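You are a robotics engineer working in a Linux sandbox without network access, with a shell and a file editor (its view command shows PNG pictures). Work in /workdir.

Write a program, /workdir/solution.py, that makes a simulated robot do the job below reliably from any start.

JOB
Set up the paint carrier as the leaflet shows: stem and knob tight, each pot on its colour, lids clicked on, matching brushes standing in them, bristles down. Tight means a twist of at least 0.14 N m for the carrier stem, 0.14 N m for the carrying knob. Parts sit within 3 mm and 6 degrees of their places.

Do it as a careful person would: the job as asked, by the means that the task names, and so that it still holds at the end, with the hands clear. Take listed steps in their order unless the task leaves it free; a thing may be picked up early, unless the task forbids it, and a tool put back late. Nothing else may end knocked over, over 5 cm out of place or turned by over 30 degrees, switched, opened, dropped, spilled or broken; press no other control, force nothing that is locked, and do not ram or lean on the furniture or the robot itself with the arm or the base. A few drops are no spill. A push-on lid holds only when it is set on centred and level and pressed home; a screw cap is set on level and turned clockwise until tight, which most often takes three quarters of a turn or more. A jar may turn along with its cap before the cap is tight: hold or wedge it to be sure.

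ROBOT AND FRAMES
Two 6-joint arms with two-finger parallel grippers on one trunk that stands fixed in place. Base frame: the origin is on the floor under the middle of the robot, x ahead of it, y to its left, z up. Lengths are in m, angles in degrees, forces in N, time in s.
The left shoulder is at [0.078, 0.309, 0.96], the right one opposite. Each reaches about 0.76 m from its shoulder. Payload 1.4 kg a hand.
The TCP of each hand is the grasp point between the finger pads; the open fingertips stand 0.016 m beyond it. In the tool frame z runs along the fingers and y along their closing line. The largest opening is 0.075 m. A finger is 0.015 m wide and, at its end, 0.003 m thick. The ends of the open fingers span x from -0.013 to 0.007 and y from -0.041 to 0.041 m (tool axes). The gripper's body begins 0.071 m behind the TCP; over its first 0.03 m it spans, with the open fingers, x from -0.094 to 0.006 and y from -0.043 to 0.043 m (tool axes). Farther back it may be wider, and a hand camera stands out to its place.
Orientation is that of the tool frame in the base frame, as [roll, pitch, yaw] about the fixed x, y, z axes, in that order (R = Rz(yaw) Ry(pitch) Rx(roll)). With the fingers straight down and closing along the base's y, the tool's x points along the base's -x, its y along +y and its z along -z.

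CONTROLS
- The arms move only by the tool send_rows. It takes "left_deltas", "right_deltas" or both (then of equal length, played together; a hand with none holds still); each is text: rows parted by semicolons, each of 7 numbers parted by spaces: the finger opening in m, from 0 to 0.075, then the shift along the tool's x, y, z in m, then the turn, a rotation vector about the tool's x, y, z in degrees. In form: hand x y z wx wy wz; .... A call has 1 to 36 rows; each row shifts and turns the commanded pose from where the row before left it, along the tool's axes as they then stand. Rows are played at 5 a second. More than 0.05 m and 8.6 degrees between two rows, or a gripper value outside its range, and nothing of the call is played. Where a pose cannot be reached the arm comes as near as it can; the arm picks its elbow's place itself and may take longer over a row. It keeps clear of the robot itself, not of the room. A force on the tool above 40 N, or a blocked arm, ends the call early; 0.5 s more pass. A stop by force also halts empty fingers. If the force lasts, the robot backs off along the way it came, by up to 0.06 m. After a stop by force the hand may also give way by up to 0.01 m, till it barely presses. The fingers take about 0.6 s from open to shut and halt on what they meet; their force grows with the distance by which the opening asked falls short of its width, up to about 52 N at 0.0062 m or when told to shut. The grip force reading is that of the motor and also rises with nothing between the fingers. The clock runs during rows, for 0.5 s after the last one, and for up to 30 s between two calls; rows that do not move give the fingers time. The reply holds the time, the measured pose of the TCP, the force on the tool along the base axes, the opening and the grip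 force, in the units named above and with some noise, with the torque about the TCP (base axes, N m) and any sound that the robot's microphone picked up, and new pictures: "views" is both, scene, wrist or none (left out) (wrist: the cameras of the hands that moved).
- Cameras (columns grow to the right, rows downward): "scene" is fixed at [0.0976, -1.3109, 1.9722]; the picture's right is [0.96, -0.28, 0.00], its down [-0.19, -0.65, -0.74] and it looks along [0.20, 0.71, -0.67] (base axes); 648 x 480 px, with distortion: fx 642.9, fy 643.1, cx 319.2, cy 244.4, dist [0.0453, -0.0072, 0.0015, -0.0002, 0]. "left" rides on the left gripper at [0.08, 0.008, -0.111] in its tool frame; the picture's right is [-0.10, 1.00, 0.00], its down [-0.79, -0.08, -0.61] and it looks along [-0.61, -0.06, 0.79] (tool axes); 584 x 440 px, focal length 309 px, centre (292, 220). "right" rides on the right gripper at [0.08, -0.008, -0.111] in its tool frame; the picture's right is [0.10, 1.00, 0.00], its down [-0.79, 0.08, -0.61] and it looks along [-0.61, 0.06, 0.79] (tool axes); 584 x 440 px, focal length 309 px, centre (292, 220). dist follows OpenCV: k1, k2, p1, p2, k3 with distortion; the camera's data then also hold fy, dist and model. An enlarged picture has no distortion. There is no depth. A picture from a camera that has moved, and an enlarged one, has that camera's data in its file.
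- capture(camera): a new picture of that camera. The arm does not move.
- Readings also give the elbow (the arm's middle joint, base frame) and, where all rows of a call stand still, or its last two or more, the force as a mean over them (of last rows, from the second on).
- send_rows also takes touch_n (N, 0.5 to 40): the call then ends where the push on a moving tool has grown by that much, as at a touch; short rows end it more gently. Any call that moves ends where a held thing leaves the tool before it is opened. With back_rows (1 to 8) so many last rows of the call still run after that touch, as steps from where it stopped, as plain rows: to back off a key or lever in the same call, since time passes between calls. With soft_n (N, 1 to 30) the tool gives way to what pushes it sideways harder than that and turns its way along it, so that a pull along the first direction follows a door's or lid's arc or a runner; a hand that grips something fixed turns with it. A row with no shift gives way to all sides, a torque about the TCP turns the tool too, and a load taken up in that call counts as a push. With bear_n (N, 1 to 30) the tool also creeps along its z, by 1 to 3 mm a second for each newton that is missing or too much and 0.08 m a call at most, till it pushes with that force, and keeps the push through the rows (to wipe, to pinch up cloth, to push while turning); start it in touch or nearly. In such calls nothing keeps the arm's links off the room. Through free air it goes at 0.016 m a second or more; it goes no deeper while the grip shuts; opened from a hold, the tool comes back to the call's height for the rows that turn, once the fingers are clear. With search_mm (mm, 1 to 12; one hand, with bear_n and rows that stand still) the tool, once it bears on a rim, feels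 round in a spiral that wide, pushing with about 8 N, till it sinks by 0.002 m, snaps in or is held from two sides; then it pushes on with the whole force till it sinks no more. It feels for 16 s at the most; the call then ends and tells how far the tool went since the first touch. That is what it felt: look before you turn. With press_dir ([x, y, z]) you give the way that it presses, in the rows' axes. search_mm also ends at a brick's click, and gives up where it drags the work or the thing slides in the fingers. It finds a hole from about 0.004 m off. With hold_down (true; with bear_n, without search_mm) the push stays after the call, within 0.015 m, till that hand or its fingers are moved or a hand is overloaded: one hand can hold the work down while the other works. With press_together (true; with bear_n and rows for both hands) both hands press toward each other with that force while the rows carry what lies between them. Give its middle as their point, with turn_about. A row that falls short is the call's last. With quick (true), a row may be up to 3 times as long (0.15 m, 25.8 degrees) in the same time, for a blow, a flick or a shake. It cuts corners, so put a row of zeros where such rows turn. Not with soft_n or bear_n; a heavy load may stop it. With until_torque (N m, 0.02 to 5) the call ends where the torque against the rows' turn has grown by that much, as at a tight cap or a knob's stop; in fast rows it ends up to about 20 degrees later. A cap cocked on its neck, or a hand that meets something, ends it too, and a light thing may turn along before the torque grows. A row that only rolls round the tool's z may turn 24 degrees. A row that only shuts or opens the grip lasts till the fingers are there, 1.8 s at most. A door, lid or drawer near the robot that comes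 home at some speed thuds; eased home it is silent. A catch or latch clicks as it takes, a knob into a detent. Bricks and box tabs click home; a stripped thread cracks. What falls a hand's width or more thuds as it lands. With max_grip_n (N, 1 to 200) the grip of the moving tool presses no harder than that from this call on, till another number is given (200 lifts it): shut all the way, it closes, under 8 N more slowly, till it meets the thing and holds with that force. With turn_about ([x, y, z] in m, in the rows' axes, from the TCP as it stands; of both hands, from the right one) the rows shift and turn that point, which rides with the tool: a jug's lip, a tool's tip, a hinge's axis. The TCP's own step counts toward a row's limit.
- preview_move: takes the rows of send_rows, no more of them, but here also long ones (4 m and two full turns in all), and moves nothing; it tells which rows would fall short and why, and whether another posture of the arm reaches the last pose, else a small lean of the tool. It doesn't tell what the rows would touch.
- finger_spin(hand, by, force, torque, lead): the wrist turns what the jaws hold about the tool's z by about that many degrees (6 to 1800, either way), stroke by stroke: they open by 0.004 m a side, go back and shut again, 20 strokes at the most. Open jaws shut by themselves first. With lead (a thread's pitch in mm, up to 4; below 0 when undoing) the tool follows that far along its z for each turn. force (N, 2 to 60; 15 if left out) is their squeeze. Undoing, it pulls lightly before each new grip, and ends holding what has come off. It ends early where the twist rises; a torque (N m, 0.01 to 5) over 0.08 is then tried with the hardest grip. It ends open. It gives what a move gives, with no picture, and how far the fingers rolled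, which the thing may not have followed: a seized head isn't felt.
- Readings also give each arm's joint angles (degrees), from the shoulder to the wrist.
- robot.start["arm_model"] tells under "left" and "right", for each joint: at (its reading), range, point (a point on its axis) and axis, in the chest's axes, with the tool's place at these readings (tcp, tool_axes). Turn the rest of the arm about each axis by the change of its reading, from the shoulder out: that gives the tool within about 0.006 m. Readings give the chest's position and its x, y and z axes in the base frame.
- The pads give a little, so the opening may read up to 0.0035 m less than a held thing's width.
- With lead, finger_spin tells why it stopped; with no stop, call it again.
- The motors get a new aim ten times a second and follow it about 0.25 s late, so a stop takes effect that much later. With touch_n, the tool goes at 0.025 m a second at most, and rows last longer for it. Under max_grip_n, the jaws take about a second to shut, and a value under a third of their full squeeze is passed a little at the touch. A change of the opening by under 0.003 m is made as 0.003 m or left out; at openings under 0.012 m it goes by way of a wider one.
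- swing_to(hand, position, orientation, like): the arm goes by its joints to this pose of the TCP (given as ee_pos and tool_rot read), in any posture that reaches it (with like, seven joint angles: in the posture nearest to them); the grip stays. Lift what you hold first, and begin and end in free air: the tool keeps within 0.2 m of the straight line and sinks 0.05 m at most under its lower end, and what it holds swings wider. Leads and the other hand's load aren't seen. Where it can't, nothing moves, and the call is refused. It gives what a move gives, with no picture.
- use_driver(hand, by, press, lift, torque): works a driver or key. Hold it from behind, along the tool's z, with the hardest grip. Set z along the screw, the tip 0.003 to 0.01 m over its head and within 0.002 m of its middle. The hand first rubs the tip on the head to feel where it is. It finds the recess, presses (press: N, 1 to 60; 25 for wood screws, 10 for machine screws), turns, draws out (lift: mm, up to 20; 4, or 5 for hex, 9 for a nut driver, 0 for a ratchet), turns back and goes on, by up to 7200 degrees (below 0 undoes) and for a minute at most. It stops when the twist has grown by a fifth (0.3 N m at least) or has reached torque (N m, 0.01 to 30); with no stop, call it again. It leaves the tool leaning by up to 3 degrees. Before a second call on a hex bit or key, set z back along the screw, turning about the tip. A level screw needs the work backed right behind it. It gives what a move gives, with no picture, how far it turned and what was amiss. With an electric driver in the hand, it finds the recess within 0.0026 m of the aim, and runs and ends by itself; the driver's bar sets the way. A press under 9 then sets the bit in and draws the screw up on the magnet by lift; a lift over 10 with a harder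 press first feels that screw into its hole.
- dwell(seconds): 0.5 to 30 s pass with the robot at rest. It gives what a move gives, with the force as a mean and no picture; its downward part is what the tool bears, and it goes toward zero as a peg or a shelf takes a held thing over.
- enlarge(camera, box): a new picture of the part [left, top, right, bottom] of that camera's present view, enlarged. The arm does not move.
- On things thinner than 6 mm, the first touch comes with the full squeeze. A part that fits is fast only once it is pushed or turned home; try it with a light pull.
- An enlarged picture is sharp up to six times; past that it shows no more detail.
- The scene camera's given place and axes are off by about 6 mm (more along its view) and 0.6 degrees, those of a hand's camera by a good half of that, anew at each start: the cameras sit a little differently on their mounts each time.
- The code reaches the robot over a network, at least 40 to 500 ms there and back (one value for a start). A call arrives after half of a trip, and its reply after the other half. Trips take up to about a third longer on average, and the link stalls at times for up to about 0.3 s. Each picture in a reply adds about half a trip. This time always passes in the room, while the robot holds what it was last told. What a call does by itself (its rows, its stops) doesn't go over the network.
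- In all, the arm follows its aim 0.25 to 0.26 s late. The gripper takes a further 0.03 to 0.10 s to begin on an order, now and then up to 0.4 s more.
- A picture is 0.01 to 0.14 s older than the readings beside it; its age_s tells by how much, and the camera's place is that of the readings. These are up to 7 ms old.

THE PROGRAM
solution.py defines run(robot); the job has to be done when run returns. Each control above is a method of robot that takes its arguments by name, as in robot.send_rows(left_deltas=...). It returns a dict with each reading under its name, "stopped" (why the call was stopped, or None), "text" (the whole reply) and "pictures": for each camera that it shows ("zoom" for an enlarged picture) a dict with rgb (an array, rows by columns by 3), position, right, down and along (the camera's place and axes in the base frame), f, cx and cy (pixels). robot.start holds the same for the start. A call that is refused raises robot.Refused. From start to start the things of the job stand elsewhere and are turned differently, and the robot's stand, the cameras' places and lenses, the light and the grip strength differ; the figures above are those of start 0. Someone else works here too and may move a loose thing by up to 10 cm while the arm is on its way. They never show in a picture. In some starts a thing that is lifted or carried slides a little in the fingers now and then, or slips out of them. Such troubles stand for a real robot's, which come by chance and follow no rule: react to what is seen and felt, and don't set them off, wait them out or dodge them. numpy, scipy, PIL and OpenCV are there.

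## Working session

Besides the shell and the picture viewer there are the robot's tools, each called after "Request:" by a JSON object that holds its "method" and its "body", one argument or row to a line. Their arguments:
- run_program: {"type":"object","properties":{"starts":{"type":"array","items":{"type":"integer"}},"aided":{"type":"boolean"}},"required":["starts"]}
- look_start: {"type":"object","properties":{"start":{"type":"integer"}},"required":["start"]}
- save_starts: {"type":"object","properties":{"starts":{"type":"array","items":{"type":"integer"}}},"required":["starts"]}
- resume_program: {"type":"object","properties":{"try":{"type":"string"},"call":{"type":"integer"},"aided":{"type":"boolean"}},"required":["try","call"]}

Start 0 reads:
time: 0.0
left_ee_pos: [0.2787, 0.4326, 0.96]
left_tool_rot: [179.7, -0.3, -179.8]
left_contact_force: [0.0, 0.2, 0.1]
left_torque: [0.0, -0.04, 0.0]
left_opening: 0.0749
left_grasp_force: 0.0
left_joint angles: [-26.6, 5.2, 0.0, 103.8, 71.2, 90.3, -26.4]
left_elbow: [0.0991, 0.32, 1.2231]
right_ee_pos: [0.2382, -0.4893, 0.9672]
right_tool_rot: [-179.7, -0.2, 179.8]
right_contact_force: [0.9, -1.3, -0.7]
right_torque: [-0.04, 0.01, 0.01]
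right_opening: 0.0749
right_grasp_force: 0.1
right_joint angles: [-40.2, 4.4, 0.0, 103.0, 72.6, 90.4, -40.0]
right_elbow: [0.091, -0.3261, 1.2229]
chest position: [0.0001, 0.0001, 0.96]
chest axes: [[1.0, 0.0, 0.0], [0.0, 1.0, 0.0], [0.0, 0.0, 1.0]]
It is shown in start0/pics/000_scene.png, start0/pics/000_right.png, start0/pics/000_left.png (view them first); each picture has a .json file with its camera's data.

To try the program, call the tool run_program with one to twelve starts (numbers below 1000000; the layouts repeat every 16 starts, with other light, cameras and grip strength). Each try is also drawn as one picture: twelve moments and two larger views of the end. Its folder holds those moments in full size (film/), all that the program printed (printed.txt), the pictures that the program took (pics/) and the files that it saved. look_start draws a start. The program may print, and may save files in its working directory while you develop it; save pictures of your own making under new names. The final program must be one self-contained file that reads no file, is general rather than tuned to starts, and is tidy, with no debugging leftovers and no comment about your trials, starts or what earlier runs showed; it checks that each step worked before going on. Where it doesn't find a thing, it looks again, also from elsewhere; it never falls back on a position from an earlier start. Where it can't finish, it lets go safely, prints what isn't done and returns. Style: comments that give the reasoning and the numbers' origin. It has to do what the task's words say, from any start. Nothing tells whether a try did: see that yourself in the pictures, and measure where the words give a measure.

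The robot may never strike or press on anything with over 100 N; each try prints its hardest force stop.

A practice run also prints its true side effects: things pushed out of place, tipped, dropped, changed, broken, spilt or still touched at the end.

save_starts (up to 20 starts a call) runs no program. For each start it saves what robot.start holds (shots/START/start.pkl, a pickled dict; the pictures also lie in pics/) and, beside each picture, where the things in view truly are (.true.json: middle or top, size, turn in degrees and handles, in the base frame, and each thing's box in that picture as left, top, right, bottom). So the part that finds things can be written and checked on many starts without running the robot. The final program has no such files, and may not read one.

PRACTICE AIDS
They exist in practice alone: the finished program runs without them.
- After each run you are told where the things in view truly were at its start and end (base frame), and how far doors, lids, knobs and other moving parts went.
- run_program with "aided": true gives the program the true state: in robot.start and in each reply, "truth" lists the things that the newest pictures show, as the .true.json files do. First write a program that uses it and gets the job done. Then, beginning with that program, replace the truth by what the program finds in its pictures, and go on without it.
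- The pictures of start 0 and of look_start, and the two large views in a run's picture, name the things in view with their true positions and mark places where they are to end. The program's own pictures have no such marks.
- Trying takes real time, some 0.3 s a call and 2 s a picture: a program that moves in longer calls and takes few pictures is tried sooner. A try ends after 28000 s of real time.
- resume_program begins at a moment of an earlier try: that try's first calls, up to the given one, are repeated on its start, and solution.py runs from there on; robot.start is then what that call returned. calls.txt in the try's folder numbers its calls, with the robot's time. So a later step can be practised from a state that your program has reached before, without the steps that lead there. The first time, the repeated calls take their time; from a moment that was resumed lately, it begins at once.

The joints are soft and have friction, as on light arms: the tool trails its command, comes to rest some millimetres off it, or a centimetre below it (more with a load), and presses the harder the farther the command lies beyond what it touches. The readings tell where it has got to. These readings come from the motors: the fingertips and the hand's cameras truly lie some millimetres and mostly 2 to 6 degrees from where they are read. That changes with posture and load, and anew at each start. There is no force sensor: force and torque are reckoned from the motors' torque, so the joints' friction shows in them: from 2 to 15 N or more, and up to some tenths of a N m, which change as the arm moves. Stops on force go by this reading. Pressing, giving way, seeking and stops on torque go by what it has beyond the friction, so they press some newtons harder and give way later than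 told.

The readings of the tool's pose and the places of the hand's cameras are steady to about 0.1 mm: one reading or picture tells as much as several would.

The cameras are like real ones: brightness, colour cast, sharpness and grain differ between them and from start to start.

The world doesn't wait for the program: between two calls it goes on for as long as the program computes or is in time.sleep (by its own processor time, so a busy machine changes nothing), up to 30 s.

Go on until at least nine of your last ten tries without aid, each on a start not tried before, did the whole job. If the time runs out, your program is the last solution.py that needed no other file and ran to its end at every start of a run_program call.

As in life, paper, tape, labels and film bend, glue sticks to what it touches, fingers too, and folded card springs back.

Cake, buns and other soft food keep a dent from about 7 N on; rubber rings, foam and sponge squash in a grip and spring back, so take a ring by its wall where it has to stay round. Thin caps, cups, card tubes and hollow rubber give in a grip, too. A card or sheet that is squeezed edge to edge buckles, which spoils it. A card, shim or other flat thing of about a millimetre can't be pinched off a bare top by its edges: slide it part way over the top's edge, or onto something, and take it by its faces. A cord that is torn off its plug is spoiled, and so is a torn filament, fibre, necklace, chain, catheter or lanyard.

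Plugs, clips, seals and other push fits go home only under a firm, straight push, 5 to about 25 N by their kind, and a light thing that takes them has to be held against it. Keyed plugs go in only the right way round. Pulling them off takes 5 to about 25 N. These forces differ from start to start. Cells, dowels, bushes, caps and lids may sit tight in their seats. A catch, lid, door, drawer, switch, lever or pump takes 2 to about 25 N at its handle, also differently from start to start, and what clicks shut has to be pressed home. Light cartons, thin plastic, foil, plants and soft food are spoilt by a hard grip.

```bash
cd /workdir; ls -laR . | head -50; cat start0/pics/*.json; nproc; free -g; python3 -V
```

```text
.:
total 16
drwxr-xr-x  4 agent agent 4096 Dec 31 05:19 .
drwxr-xr-x 22 root  root  4096 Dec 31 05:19 ..
drwxr-xr-x  2 agent agent 4096 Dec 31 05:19 pics
drwxr-xr-x  3 agent agent 4096 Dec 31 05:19 start0

./pics:
total 8
drwxr-xr-x 2 agent agent 4096 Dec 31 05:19 .
drwxr-xr-x 4 agent agent 4096 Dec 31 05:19 ..

./start0:
total 12
drwxr-xr-x 3 agent agent 4096 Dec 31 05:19 .
drwxr-xr-x 4 agent agent 4096 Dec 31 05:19 ..
drwxr-xr-x 2 agent agent 4096 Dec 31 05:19 pics

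./start0/pics:
total 1168
drwxr-xr-x 2 agent agent   4096 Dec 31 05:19 .
drwxr-xr-x 3 agent agent   4096 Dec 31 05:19 ..
-rw-r--r-- 1 agent agent    197 Jan  1  1970 000_left.json
-rw-r--r-- 1 agent agent 383915 Jan  1  1970 000_left.png
-rw-r--r-- 1 agent agent    197 Jan  1  1970 000_right.json
-rw-r--r-- 1 agent agent 312974 Jan  1  1970 000_right.png
-rw-r--r-- 1 agent agent    278 Jan  1  1970 000_scene.json
-rw-r--r-- 1 agent agent 474293 Jan  1  1970 000_scene.png
{"position": [0.1988, 0.4392, 1.0717], "right": [0.0943, 0.9955, 0.0038], "down": [0.79, -0.0771, 0.6083], "along": [0.6058, -0.0543, -0.7937], "f": 308.9, "cx": 292.0, "cy": 220.0, "age_s": 0.029}{"position": [0.158, -0.4956, 1.0781], "right": [-0.0931, 0.9957, -0.0047], "down": [0.7899, 0.0767, 0.6084], "along": [0.606, 0.053, -0.7936], "f": 308.9, "cx": 292.0, "cy": 220.0, "age_s": 0.038}{"position": [0.0976, -1.3109, 1.9722], "right": [0.9612, -0.2758, 0.0], "down": [-0.1857, -0.6473, -0.7393], "along": [0.2039, 0.7106, -0.6734], "f": 642.9, "cx": 319.2, "cy": 244.4, "fy": 643.1, "dist": [0.0453, -0.0072, 0.0015, -0.0002, 0], "model": "radial", "age_s": 0.032}2
               total        used        free      shared  buff/cache   available
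Mem:               3           0           3           0           0           3
Swap:              0           0           0
Python 3.13.15
```

View /workdir/start0/pics/000_scene.png

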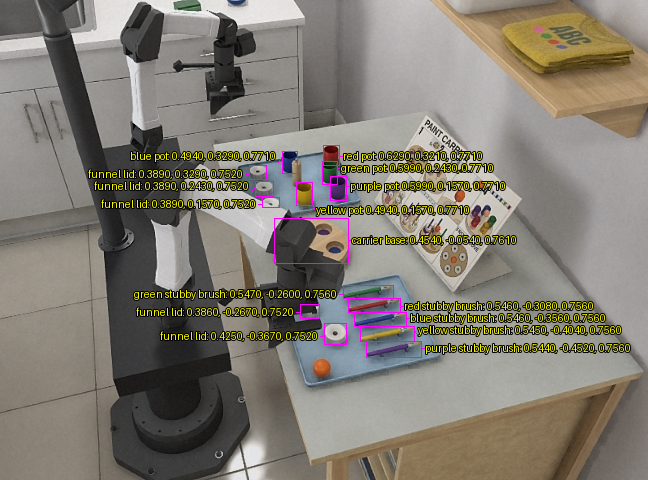

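View /workdir/start0/pics/000_right.png

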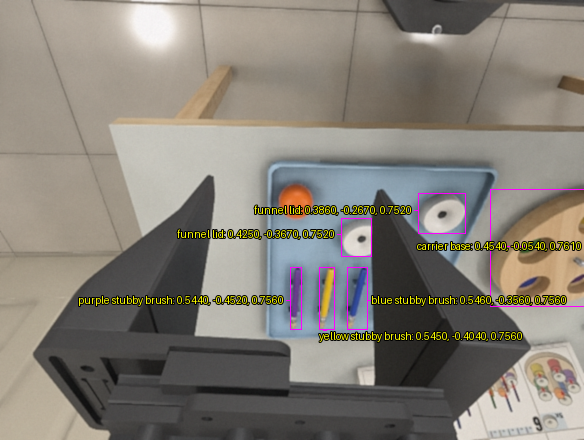

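View /workdir/start0/pics/000_left.png

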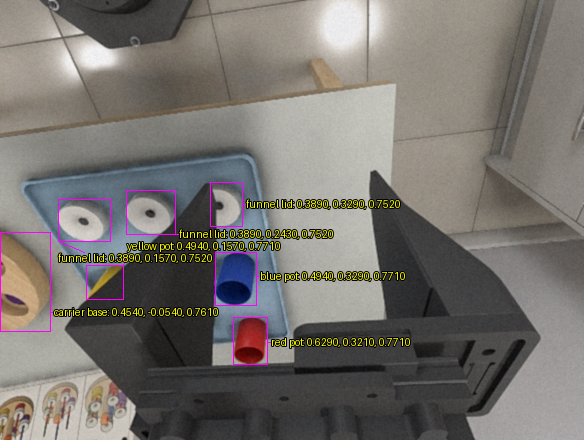

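Request:
{"method": "save_starts", "body": {
  "starts": [0,1,2,3,4,5,6,7,8,9,10,11,12,13,14,15]
}}

```text
shots/0: start.pkl, pics/000_scene.true.json, pics/000_right.true.json, pics/000_left.true.json
shots/1: start.pkl, pics/000_scene.true.json, pics/000_right.true.json, pics/000_left.true.json
shots/2: start.pkl, pics/000_scene.true.json, pics/000_right.true.json, pics/000_left.true.json
shots/3: start.pkl, pics/000_scene.true.json, pics/000_right.true.json, pics/000_left.true.json
shots/4: start.pkl, pics/000_scene.true.json, pics/000_right.true.json, pics/000_left.true.json
shots/5: start.pkl, pics/000_scene.true.json, pics/000_right.true.json, pics/000_left.true.json
shots/6: start.pkl, pics/000_scene.true.json, pics/000_right.true.json, pics/000_left.true.json
shots/7: start.pkl, pics/000_scene.true.json, pics/000_right.true.json, pics/000_left.true.json
shots/8: start.pkl, pics/000_scene.true.json, pics/000_right.true.json, pics/000_left.true.json
shots/9: start.pkl, pics/000_scene.true.json, pics/000_right.true.json, pics/000_left.true.json
shots/10: start.pkl, pics/000_scene.true.json, pics/000_right.true.json, pics/000_left.true.json
shots/11: start.pkl, pics/000_scene.true.json, pics/000_right.true.json, pics/000_left.true.json
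shots/12: start.pkl, pics/000_scene.true.json, pics/000_right.true.json, pics/000_left.true.json
shots/13: start.pkl, pics/000_scene.true.json, pics/000_right.true.json, pics/000_left.true.json
shots/14: start.pkl, pics/000_scene.true.json, pics/000_right.true.json, pics/000_left.true.json
shots/15: start.pkl, pics/000_scene.true.json, pics/000_right.true.json, pics/000_left.true.json
```

```bash
cd /workdir; ls -la shots/0 shots/0/pics; cat shots/0/pics/000_scene.true.json; echo; python3 -c "
import pickle,numpy as np
d=pickle.load(open('shots/0/start.pkl','rb'))
for k,v in d.items():
    if k=='pictures':
        for c,p in v.items(): print(c,{a:(b.shape if a=='rgb' else b) for a,b in p.items()})
    else: print(k,repr(v))
"; pip list 2>/dev/null
```

```text
shots/0:
total 2436
drwxr-xr-x  3 agent agent    4096 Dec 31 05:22 .
drwxr-xr-x 18 agent agent    4096 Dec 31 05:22 ..
drwxr-xr-x  2 agent agent    4096 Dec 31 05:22 pics
-rw-r--r--  1 agent agent 2479620 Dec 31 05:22 start.pkl

shots/0/pics:
total 1192
drwxr-xr-x 2 agent agent   4096 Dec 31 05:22 .
drwxr-xr-x 3 agent agent   4096 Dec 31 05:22 ..
-rw-r--r-- 1 agent agent    197 Jan  1  1970 000_left.json
-rw-r--r-- 1 agent agent 397890 Jan  1  1970 000_left.png
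-rw-r--r-- 1 agent agent   2550 Jan  1  1970 000_left.true.json
-rw-r--r-- 1 agent agent    197 Jan  1  1970 000_right.json
-rw-r--r-- 1 agent agent 315387 Jan  1  1970 000_right.png
-rw-r--r-- 1 agent agent   2526 Jan  1  1970 000_right.true.json
-rw-r--r-- 1 agent agent    278 Jan  1  1970 000_scene.json
-rw-r--r-- 1 agent agent 468642 Jan  1  1970 000_scene.png
-rw-r--r-- 1 agent agent   2816 Jan  1  1970 000_scene.true.json
{"time_s": 0.0, "things": [{"name": "carrier base", "centre": [0.454, -0.054, 0.761], "size": [0.208, 0.208, 0.042], "yaw": -156.0, "tilt": 0, "foot_top_z": [0.74, 0.782], "box": [274, 218, 348, 263]}, {"name": "red pot", "centre": [0.629, 0.321, 0.771], "size": [0.048, 0.048, 0.054], "yaw": 7.0, "tilt": 0, "foot_top_z": [0.744, 0.798], "box": [323, 145, 339, 165]}, {"name": "red stubby brush", "centre": [0.546, -0.308, 0.756], "size": [0.011, 0.011, 0.136], "yaw": -91.0, "tilt": 90, "foot_top_z": [0.751, 0.762], "box": [348, 298, 400, 312]}, {"name": "yellow pot", "centre": [0.494, 0.157, 0.771], "size": [0.048, 0.048, 0.054], "yaw": -90.0, "tilt": 0, "foot_top_z": [0.744, 0.798], "box": [296, 182, 312, 205]}, {"name": "yellow stubby brush", "centre": [0.545, -0.404, 0.756], "size": [0.011, 0.011, 0.136], "yaw": -91.0, "tilt": 90, "foot_top_z": [0.751, 0.762], "box": [360, 326, 414, 341]}, {"name": "green pot", "centre": [0.599, 0.243, 0.771], "size": [0.048, 0.048, 0.054], "yaw": -90.0, "tilt": 0, "foot_top_z": [0.744, 0.798], "box": [322, 161, 337, 184]}, {"name": "green stubby brush", "centre": [0.547, -0.26, 0.756], "size": [0.011, 0.011, 0.136], "yaw": -91.0, "tilt": 90, "foot_top_z": [0.751, 0.762], "box": [343, 285, 393, 298]}, {"name": "blue pot", "centre": [0.494, 0.329, 0.771], "size": [0.048, 0.048, 0.054], "yaw": -90.0, "tilt": 0, "foot_top_z":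 [0.744, 0.798], "box": [282, 151, 297, 173]}, {"name": "blue stubby brush", "centre": [0.546, -0.356, 0.756], "size": [0.011, 0.011, 0.136], "yaw": -91.0, "tilt": 90, "foot_top_z": [0.751, 0.762], "box": [354, 312, 406, 326]}, {"name": "purple pot", "centre": [0.599, 0.157, 0.771], "size": [0.048, 0.048, 0.054], "yaw": -90.0, "tilt": 0, "foot_top_z": [0.744, 0.798], "box": [330, 176, 346, 200]}, {"name": "purple stubby brush", "centre": [0.544, -0.452, 0.756], "size": [0.011, 0.011, 0.136], "yaw": -91.0, "tilt": 90, "foot_top_z": [0.751, 0.762], "box": [366, 341, 421, 357]}, {"name": "funnel lid", "centre": [0.389, 0.329, 0.752], "size": [0.055, 0.055, 0.016], "yaw": 90.0, "tilt": 0, "foot_top_z": [0.744, 0.76], "box": [249, 165, 266, 179]}, {"name": "funnel lid", "centre": [0.389, 0.243, 0.752], "size": [0.055, 0.055, 0.016], "yaw": 90.0, "tilt": 0, "foot_top_z": [0.744, 0.76], "box": [255, 181, 273, 196]}, {"name": "funnel lid", "centre": [0.389, 0.157, 0.752], "size": [0.055, 0.055, 0.016], "yaw": 90.0, "tilt": 0, "foot_top_z": [0.744, 0.76], "box": [262, 197, 279, 207]}, {"name": "funnel lid", "centre": [0.386, -0.267, 0.752], "size": [0.055, 0.055, 0.016], "yaw": 89.0, "tilt": 0, "foot_top_z": [0.744, 0.76], "box": [300, 304, 319, 318]}, {"name": "funnel lid", "centre": [0.425, -0.367, 0.752], "size": [0.055, 0.055, 0.016], "yaw": -161.0, "tilt": 0, "foot_top_z": [0.744, 0.76], "box": [324, 323, 346, 344]}]}
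stopped None
text 'time: 0.0\nleft_ee_pos: [0.2787, 0.4326, 0.96]\nleft_tool_rot: [179.7, -0.3, -179.8]\nleft_contact_force: [0.0, 0.2, 0.1]\nleft_torque: [0.0, -0.04, 0.0]\nleft_opening: 0.0749\nleft_grasp_force: 0.0\nleft_joint angles: [-26.6, 5.2, 0.0, 103.8, 71.2, 90.3, -26.4]\nleft_elbow: [0.0991, 0.32, 1.2231]\nright_ee_pos: [0.2382, -0.4893, 0.9672]\nright_tool_rot: [-179.7, -0.2, 179.8]\nright_contact_force: [0.9, -1.3, -0.7]\nright_torque: [-0.04, 0.01, 0.01]\nright_opening: 0.0749\nright_grasp_force: 0.1\nright_joint angles: [-40.2, 4.4, 0.0, 103.0, 72.6, 90.4, -40.0]\nright_elbow: [0.091, -0.3261, 1.2229]\nchest position: [0.0001, 0.0001, 0.96]\nchest axes: [[1.0, 0.0, 0.0], [0.0, 1.0, 0.0], [0.0, 0.0, 1.0]]'
time 0.0
left_ee_pos [0.2787, 0.4326, 0.96]
left_tool_rot [179.7, -0.3, -179.8]
left_contact_force [0.0, 0.2, 0.1]
left_torque [0.0, -0.04, 0.0]
left_opening 0.0749
left_grasp_force 0.0
left_joint angles [-26.6, 5.2, 0.0, 103.8, 71.2, 90.3, -26.4]
left_elbow [0.0991, 0.32, 1.2231]
right_ee_pos [0.2382, -0.4893, 0.9672]
right_tool_rot [-179.7, -0.2, 179.8]
right_contact_force [0.9, -1.3, -0.7]
right_torque [-0.04, 0.01, 0.01]
right_opening 0.0749
right_grasp_force 0.1
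right_joint angles [-40.2, 4.4, 0.0, 103.0, 72.6, 90.4, -40.0]
right_elbow [0.091, -0.3261, 1.2229]
chest position [0.0001, 0.0001, 0.96]
chest axes [[1.0, 0.0, 0.0], [0.0, 1.0, 0.0], [0.0, 0.0, 1.0]]
scene {'position': array([ 0.0976, -1.3109,  1.9722]), 'right': array([ 0.9612, -0.2758,  0.    ]), 'down': array([-0.1857, -0.6473, -0.7393]), 'along': array([ 0.2039,  0.7106, -0.6734]), 'f': 642.9, 'cx': 319.2, 'cy': 244.4, 'fy': 643.1, 'dist': array([ 0.0453, -0.0072,  0.0015, -0.0002,  0.    ]), 'model': 'radial', 'age_s': 0.032, 'rgb': (480, 648, 3)}
right {'position': array([ 0.158 , -0.4956,  1.0781]), 'right': array([-0.0931,  0.9957, -0.0047]), 'down': array([0.7899, 0.0767, 0.6084]), 'along': array([ 0.606 ,  0.053 , -0.7936]), 'f': 308.9, 'cx': 292.0, 'cy': 220.0, 'age_s': 0.038, 'rgb': (440, 584, 3)}
left {'position': array([0.1988, 0.4392, 1.0717]), 'right': array([0.0943, 0.9955, 0.0038]), 'down': array([ 0.79  , -0.0771,  0.6083]), 'along': array([ 0.6058, -0.0543, -0.7937]), 'f': 308.9, 'cx': 292.0, 'cy': 220.0, 'age_s': 0.029, 'rgb': (440, 584, 3)}
arm_model {'left': {'at': [-26.6, 5.16, 0.0, 103.81, 71.15, 90.35, -26.36], 'range': [[-148.0, 173.0], [-88.0, 118.0], [0.0, 0.0], [2.0, 175.0], [-88.0, 88.0], [2.0, 178.0], [-118.0, 118.0]], 'point': [[0.06, 0.3, -0.0409], [0.0779, 0.3089, 0.0], [0.0779, 0.3089, 0.0], [0.0991, 0.3196, 0.2629], [0.3237, 0.4321, 0.2401], [0.3589, 0.4497, 0.166], [0.3234, 0.4322, 0.1308]], 'axis': [[0.0, 0.0, -1.0], [-0.4478, 0.8941, 0.0], [0.0, 0.0, 0.0], [-0.4478, 0.8941, 0.0], [-0.4478, 0.8941, 0.0], [0.8941, 0.4478, -0.002], [0.0046, -0.0045, 1.0]], 'slides': [False, False, False, False, False, False, False], 'tcp': [0.2788, 0.4326, 0.0], 'tool_axes': [[-1.0, -0.0042, 0.0045], [-0.0042, 1.0, 0.0045], [-0.0046, 0.0045, -1.0]]},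 'right': {'at': [-40.25, 4.4, 0.0, 103.03, 72.57, 90.38, -40.03], 'range': [[-148.0, 173.0], [-88.0, 118.0], [0.0, 0.0], [2.0, 175.0], [-88.0, 88.0], [2.0, 178.0], [-118.0, 118.0]], 'point': [[0.06, -0.3, -0.0409], [0.0753, -0.3129, 0.0], [0.0753, -0.3129, 0.0], [0.0907, -0.326, 0.2632], [0.2829, -0.4886, 0.2471], [0.313, -0.5142, 0.1731], [0.2827, -0.4888, 0.1378]], 'axis': [[0.0, 0.0, 1.0], [0.6461, 0.7633, 0.0], [0.0, 0.0, 0.0], [0.6461, 0.7633, 0.0], [0.6461, 0.7633, 0.0], [-0.7633, 0.6461, -0.0001], [-0.0042, -0.0052, -1.0]], 'slides': [False, False, False, False, False, False, False], 'tcp': [0.2381, -0.4893, 0.007], 'tool_axes': [[-1.0, 0.0038, 0.0042], [0.0037, 1.0, -0.0052], [-0.0042, -0.0052, -1.0]]}}
```

```bash
cd /workdir; mkdir -p dev; python3 -c "
import cv2,numpy as np,scipy
print(cv2.__version__,np.__version__,scipy.__version__)
for g in range(4):
    ims=[]
    for s in range(g*4,g*4+4):
        im=cv2.imread(f'shots/{s}/pics/000_scene.png'); im=cv2.resize(im,(972,720),interpolation=cv2.INTER_CUBIC); cv2.putText(im,str(s),(10,40),0,1.2,(0,0,255),2); ims.append(im)
    cv2.imwrite(f'dev/sc{g}.png',np.vstack([np.hstack(ims[:2]),np.hstack(ims[2:])]))
"
python3 -c "
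import json,pickle
for s in range(16):
    T={}
    for c in ['scene','left','right']:
        for t in json.load(open(f'shots/{s}/pics/000_{c}.true.json'))['things']:
            T[(t['name'],tuple(t['centre']))]=t
    d=pickle.load(open(f'shots/{s}/start.pkl','rb'))
    print('==',s,d['left_ee_pos'],d['right_ee_pos'],d['chest position'],d['pictures']['scene']['position'],d['pictures']['scene']['along'],d['pictures']['scene']['f'],d['pictures']['left']['f'])
    if s<4:
      for t in T.values(): print('  ',t['name'],t['centre'],t['size'],t['yaw'],t['tilt'],t['foot_top_z'])
    else:
      print('  ', len(T), [ (t['name'],t['centre'],t['size']) for t in T.values() if 'base' in t['name']], set((t['name'].split()[-1],tuple(t['size']),t['tilt']) for t in T.values()), [t['name'] for t in T.values() if 'pot' in t['name']])
"
```

```text
4.12.0 2.3.5 1.16.1
== 0 [0.2787, 0.4326, 0.96] [0.2382, -0.4893, 0.9672] [0.0001, 0.0001, 0.96] [ 0.0976 -1.3109  1.9722] [ 0.2039  0.7106 -0.6734] 642.9 308.9
   carrier base [0.454, -0.054, 0.761] [0.208, 0.208, 0.042] -156.0 0 [0.74, 0.782]
   red pot [0.629, 0.321, 0.771] [0.048, 0.048, 0.054] 7.0 0 [0.744, 0.798]
   red stubby brush [0.546, -0.308, 0.756] [0.011, 0.011, 0.136] -91.0 90 [0.751, 0.762]
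   yellow pot [0.494, 0.157, 0.771] [0.048, 0.048, 0.054] -90.0 0 [0.744, 0.798]
   yellow stubby brush [0.545, -0.404, 0.756] [0.011, 0.011, 0.136] -91.0 90 [0.751, 0.762]
   green pot [0.599, 0.243, 0.771] [0.048, 0.048, 0.054] -90.0 0 [0.744, 0.798]
   green stubby brush [0.547, -0.26, 0.756] [0.011, 0.011, 0.136] -91.0 90 [0.751, 0.762]
   blue pot [0.494, 0.329, 0.771] [0.048, 0.048, 0.054] -90.0 0 [0.744, 0.798]
   blue stubby brush [0.546, -0.356, 0.756] [0.011, 0.011, 0.136] -91.0 90 [0.751, 0.762]
   purple pot [0.599, 0.157, 0.771] [0.048, 0.048, 0.054] -90.0 0 [0.744, 0.798]
   purple stubby brush [0.544, -0.452, 0.756] [0.011, 0.011, 0.136] -91.0 90 [0.751, 0.762]
   funnel lid [0.389, 0.329, 0.752] [0.055, 0.055, 0.016] 90.0 0 [0.744, 0.76]
   funnel lid [0.389, 0.243, 0.752] [0.055, 0.055, 0.016] 90.0 0 [0.744, 0.76]
   funnel lid [0.389, 0.157, 0.752] [0.055, 0.055, 0.016] 90.0 0 [0.744, 0.76]
   funnel lid [0.386, -0.267, 0.752] [0.055, 0.055, 0.016] 89.0 0 [0.744, 0.76]
   funnel lid [0.425, -0.367, 0.752] [0.055, 0.055, 0.016] -161.0 0 [0.744, 0.76]
== 1 [0.2919, 0.4089, 0.9648] [0.3584, -0.2791, 0.9666] [-0.0, 0.0001, 0.96] [-0.1488  0.2038  1.6425] [ 0.53   -0.2411 -0.813 ] 642.9 308.9
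   carrier base [0.414, -0.109, 0.761] [0.208, 0.208, 0.042] 129.0 0 [0.74, 0.782]
   red pot [0.56, 0.34, 0.771] [0.048, 0.048, 0.054] 179.0 0 [0.744, 0.798]
   red stubby brush [0.501, -0.362, 0.756] [0.011, 0.011, 0.136] -90.0 90 [0.751, 0.762]
   yellow pot [0.433, 0.142, 0.771] [0.048, 0.048, 0.054] -88.0 0 [0.744, 0.798]
   yellow stubby brush [0.501, -0.458, 0.756] [0.011, 0.011, 0.136] -90.0 90 [0.751, 0.762]
   green pot [0.497, 0.234, 0.771] [0.048, 0.048, 0.054] 29.0 0 [0.744, 0.798]
   green stubby brush [0.501, -0.314, 0.756] [0.011, 0.011, 0.136] -90.0 90 [0.751, 0.762]
   blue pot [0.427, 0.314, 0.771] [0.048, 0.048, 0.054] -88.0 0 [0.744, 0.798]
   blue stubby brush [0.501, -0.41, 0.756] [0.011, 0.011, 0.136] -90.0 90 [0.751, 0.762]
   purple pot [0.513, 0.125, 0.771] [0.048, 0.048, 0.054] -12.0 0 [0.744, 0.798]
   purple stubby brush [0.501, -0.506, 0.756] [0.011, 0.011, 0.136] -90.0 90 [0.751, 0.762]
   funnel lid [0.322, 0.31, 0.752] [0.055, 0.055, 0.016] 92.0 0 [0.744, 0.76]
   funnel lid [0.325, 0.224, 0.752] [0.055, 0.055, 0.016] 92.0 0 [0.744, 0.76]
   funnel lid [0.328, 0.138, 0.752] [0.055, 0.055, 0.016] 92.0 0 [0.744, 0.76]
   funnel lid [0.34, -0.324, 0.752] [0.055, 0.055, 0.016] 90.0 0 [0.744, 0.76]
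   funnel lid [0.34, -0.41, 0.752] [0.055, 0.055, 0.016] 90.0 0 [0.744, 0.76]
== 2 [0.3135, 0.1116, 0.9659] [0.3002, -0.1462, 0.9656] [-0.0001, -0.0001, 0.9601] [-0.1235  0.8661  2.2211] [ 0.3245 -0.5119 -0.7954] 642.9 308.9
   carrier base [0.471, -0.069, 0.761] [0.208, 0.208, 0.042] -83.0 0 [0.74, 0.782]
   red pot [0.545, 0.326, 0.771] [0.048, 0.048, 0.054] -90.0 0 [0.744, 0.798]
   red stubby brush [0.509, -0.311, 0.756] [0.011, 0.011, 0.136] -87.0 90 [0.751, 0.762]
   yellow pot [0.44, 0.154, 0.771] [0.048, 0.048, 0.054] -90.0 0 [0.744, 0.798]
   yellow stubby brush [0.515, -0.406, 0.756] [0.011, 0.011, 0.136] -87.0 90 [0.751, 0.762]
   green pot [0.645, 0.169, 0.767] [0.048, 0.048, 0.054] -123.0 0 [0.74, 0.794]
   green stubby brush [0.507, -0.263, 0.756] [0.011, 0.011, 0.136] -87.0 90 [0.751, 0.762]
   blue pot [0.44, 0.326, 0.771] [0.048, 0.048, 0.054] -90.0 0 [0.744, 0.798]
   blue stubby brush [0.512, -0.359, 0.756] [0.011, 0.011, 0.136] -87.0 90 [0.751, 0.762]
   purple pot [0.661, 0.26, 0.767] [0.048, 0.048, 0.054] 161.0 0 [0.74, 0.794]
   purple stubby brush [0.518, -0.454, 0.756] [0.011, 0.011, 0.136] -87.0 90 [0.751, 0.762]
   funnel lid [0.335, 0.326, 0.752] [0.055, 0.055, 0.016] 90.0 0 [0.744, 0.76]
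   funnel lid [0.335, 0.24, 0.752] [0.055, 0.055, 0.016] 90.0 0 [0.744, 0.76]
   funnel lid [0.335, 0.154, 0.752] [0.055, 0.055, 0.016] 90.0 0 [0.744, 0.76]
   funnel lid [0.346, -0.282, 0.752] [0.055, 0.055, 0.016] 93.0 0 [0.744, 0.76]
   funnel lid [0.351, -0.368, 0.752] [0.055, 0.055, 0.016] 93.0 0 [0.744, 0.76]
== 3 [0.3033, 0.1433, 0.9653] [0.2926, -0.1608, 0.9941] [0.0001, 0.0001, 0.9603] [-0.1379 -1.3024  1.8596] [ 0.3739  0.7085 -0.5985] 642.9 308.9
   carrier base [0.483, -0.004, 0.761] [0.208, 0.208, 0.042] -98.0 0 [0.74, 0.782]
   red pot [0.599, 0.399, 0.771] [0.048, 0.048, 0.054] -124.0 0 [0.744, 0.798]
   red stubby brush [0.565, -0.281, 0.756] [0.011, 0.011, 0.136] -97.0 90 [0.751, 0.762]
   yellow pot [0.478, 0.213, 0.771] [0.048, 0.048, 0.054] -87.0 0 [0.744, 0.798]
   yellow stubby brush [0.553, -0.376, 0.756] [0.011, 0.011, 0.136] -97.0 90 [0.751, 0.762]
   green pot [0.705, 0.302, 0.767] [0.048, 0.048, 0.054] 53.0 0 [0.74, 0.794]
   green stubby brush [0.571, -0.233, 0.756] [0.011, 0.011, 0.136] -97.0 90 [0.751, 0.762]
   blue pot [0.469, 0.385, 0.771] [0.048, 0.048, 0.054] -87.0 0 [0.744, 0.798]
   blue stubby brush [0.559, -0.329, 0.756] [0.011, 0.011, 0.136] -97.0 90 [0.751, 0.762]
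   purple pot [0.593, 0.195, 0.771] [0.048, 0.048, 0.054] 79.0 0 [0.744, 0.798]
   purple stubby brush [0.547, -0.424, 0.756] [0.011, 0.011, 0.136] -97.0 90 [0.751, 0.762]
   funnel lid [0.364, 0.379, 0.752] [0.055, 0.055, 0.016] 93.0 0 [0.744, 0.76]
   funnel lid [0.369, 0.293, 0.752] [0.055, 0.055, 0.016] 93.0 0 [0.744, 0.76]
   funnel lid [0.373, 0.207, 0.752] [0.055, 0.055, 0.016] 93.0 0 [0.744, 0.76]
   funnel lid [0.41, -0.223, 0.752] [0.055, 0.055, 0.016] 83.0 0 [0.744, 0.76]
   funnel lid [0.411, -0.304, 0.752] [0.055, 0.055, 0.016] 65.0 0 [0.744, 0.76]
== 4 [0.2588, 0.0908, 1.0031] [0.3383, -0.2037, 0.9665] [0.0002, 0.0001, 0.96] [-0.1394 -0.6514  1.474 ] [ 0.4857  0.5287 -0.6962] 589.0 308.9
   16 [('carrier base', [0.375, -0.043, 0.761], [0.208, 0.208, 0.042])] {('pot', (0.048, 0.048, 0.054), 0), ('base', (0.208, 0.208, 0.042), 0), ('lid', (0.055, 0.055, 0.016), 0), ('brush', (0.011, 0.011, 0.136), 90)} ['red pot', 'yellow pot', 'green pot', 'blue pot', 'purple pot']
== 5 [0.3059, 0.1318, 0.9666] [0.3092, -0.1257, 0.9668] [-0.0001, -0.0001, 0.9599] [-0.9653  1.3927  1.9705] [ 0.6328 -0.5966 -0.4936] 642.9 308.9
   16 [('carrier base', [0.467, 0.005, 0.761], [0.208, 0.208, 0.042])] {('pot', (0.048, 0.048, 0.054), 0), ('base', (0.208, 0.208, 0.042), 0), ('lid', (0.055, 0.055, 0.016), 0), ('brush', (0.011, 0.011, 0.136), 90)} ['red pot', 'yellow pot', 'green pot', 'blue pot', 'purple pot']
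== 6 [0.2663, 0.0596, 1.008] [0.328, -0.2648, 0.9663] [0.0001, -0.0, 0.9599] [ 0.0309 -1.0958  1.6069] [ 0.2625  0.7263 -0.6353] 642.9 308.9
   16 [('carrier base', [0.387, -0.114, 0.761], [0.208, 0.208, 0.042])] {('pot', (0.048, 0.048, 0.054), 0), ('base', (0.208, 0.208, 0.042), 0), ('lid', (0.055, 0.055, 0.016), 0), ('brush', (0.011, 0.011, 0.136), 90)} ['red pot', 'yellow pot', 'green pot', 'blue pot', 'purple pot']
== 7 [0.2904, 0.4168, 0.9644] [0.3359, -0.2075, 0.9666] [-0.0001, -0.0, 0.9601] [-0.0437 -1.0891  1.5977] [ 0.355   0.7122 -0.6057] 642.9 308.9
   16 [('carrier base', [0.516, -0.099, 0.761], [0.208, 0.208, 0.042])] {('pot', (0.048, 0.048, 0.054), 0), ('base', (0.208, 0.208, 0.042), 0), ('lid', (0.055, 0.055, 0.016), 0), ('brush', (0.011, 0.011, 0.136), 90)} ['red pot', 'yellow pot', 'green pot', 'blue pot', 'purple pot']
== 8 [0.3166, 0.1057, 0.9666] [0.3108, -0.1213, 1.003] [-0.0, 0.0001, 0.96] [0.1136 0.8284 1.301 ] [ 0.1843 -0.8194 -0.5428] 516.3 308.9
   16 [('carrier base', [0.271, -0.015, 0.761], [0.208, 0.208, 0.042])] {('pot', (0.048, 0.048, 0.054), 0), ('base', (0.208, 0.208, 0.042), 0), ('lid', (0.055, 0.055, 0.016), 0), ('brush', (0.011, 0.011, 0.136), 90)} ['red pot', 'yellow pot', 'green pot', 'blue pot', 'purple pot']
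== 9 [0.2623, 0.4614, 0.9657] [0.2621, -0.4678, 0.9658] [-0.0, 0.0003, 0.9601] [0.3339 0.5314 1.6977] [ 0.1527 -0.5013 -0.8517] 455.1 308.9
   16 [('carrier base', [0.472, 0.01, 0.761], [0.208, 0.208, 0.042])] {('pot', (0.048, 0.048, 0.054), 0), ('base', (0.208, 0.208, 0.042), 0), ('lid', (0.055, 0.055, 0.016), 0), ('brush', (0.011, 0.011, 0.136), 90)} ['red pot', 'yellow pot', 'green pot', 'blue pot', 'purple pot']
== 10 [0.2786, 0.4325, 0.997] [0.2904, -0.165, 1.0107] [0.0001, -0.0, 0.9601] [-0.1611 -0.5952  1.9372] [ 0.4269  0.401  -0.8105] 642.9 308.9
   16 [('carrier base', [0.489, -0.061, 0.761], [0.208, 0.208, 0.042])] {('pot', (0.048, 0.048, 0.054), 0), ('base', (0.208, 0.208, 0.042), 0), ('lid', (0.055, 0.055, 0.016), 0), ('brush', (0.011, 0.011, 0.136), 90)} ['red pot', 'yellow pot', 'green pot', 'blue pot', 'purple pot']
== 11 [0.2636, 0.4605, 0.9649] [0.3143, -0.1113, 0.9929] [-0.0002, -0.0001, 0.9598] [0.3822 0.6768 1.583 ] [ 0.0558 -0.6334 -0.7718] 445.2 308.9
   16 [('carrier base', [0.498, -0.008, 0.761], [0.208, 0.208, 0.042])] {('pot', (0.048, 0.048, 0.054), 0), ('base', (0.208, 0.208, 0.042), 0), ('lid', (0.055, 0.055, 0.016), 0), ('brush', (0.011, 0.011, 0.136), 90)} ['red pot', 'yellow pot', 'green pot', 'blue pot', 'purple pot']
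== 12 [0.2924, 0.4069, 0.964] [0.3232, -0.2263, 0.9664] [0.0001, 0.0, 0.96] [-0.0331 -0.7736  1.3877] [ 0.4563  0.63   -0.6284] 551.6 308.9
   16 [('carrier base', [0.513, -0.118, 0.761], [0.208, 0.208, 0.042])] {('lid', (0.055, 0.055, 0.016), 0), ('brush', (0.011, 0.011, 0.136), 90), ('stem', (0.028, 0.028, 0.098), 0), ('base', (0.208, 0.208, 0.042), 0), ('pot', (0.048, 0.048, 0.054), 0)} ['red pot', 'yellow pot', 'green pot', 'blue pot']
== 13 [0.3125, 0.1172, 0.9655] [0.3477, -0.187, 0.9654] [-0.0001, 0.0001, 0.9601] [ 0.0147 -0.482   1.6825] [ 0.2824  0.4485 -0.848 ] 544.3 308.9
   16 [('carrier base', [0.398, -0.038, 0.761], [0.208, 0.208, 0.042])] {('pot', (0.048, 0.048, 0.054), 0), ('base', (0.208, 0.208, 0.042), 0), ('lid', (0.055, 0.055, 0.016), 0), ('brush', (0.011, 0.011, 0.136), 90)} ['red pot', 'yellow pot', 'green pot', 'blue pot', 'purple pot']
== 14 [0.3094, 0.3655, 0.9646] [0.1769, -0.5327, 0.9647] [-0.0001, -0.0, 0.96] [0.0127 1.1547 2.0227] [ 0.2128 -0.7175 -0.6632] 642.9 308.9
   16 [('carrier base', [0.367, -0.168, 0.761], [0.208, 0.208, 0.042])] {('pot', (0.048, 0.048, 0.054), 0), ('base', (0.208, 0.208, 0.042), 0), ('lid', (0.055, 0.055, 0.016), 0), ('brush', (0.011, 0.011, 0.136), 90)} ['red pot', 'yellow pot', 'green pot', 'blue pot', 'purple pot']
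== 15 [0.3041, 0.3826, 0.9634] [0.3025, -0.293, 1.0245] [-0.0001, 0.0002, 0.9598] [-0.0056 -1.1358  1.6207] [ 0.3406  0.7034 -0.6239] 642.9 308.9
   16 [('carrier base', [0.426, -0.151, 0.761], [0.208, 0.208, 0.042])] {('pot', (0.048, 0.048, 0.054), 0), ('base', (0.208, 0.208, 0.042), 0), ('lid', (0.055, 0.055, 0.016), 0), ('brush', (0.011, 0.011, 0.136), 90)} ['red pot', 'yellow pot', 'green pot', 'blue pot', 'purple pot']
```

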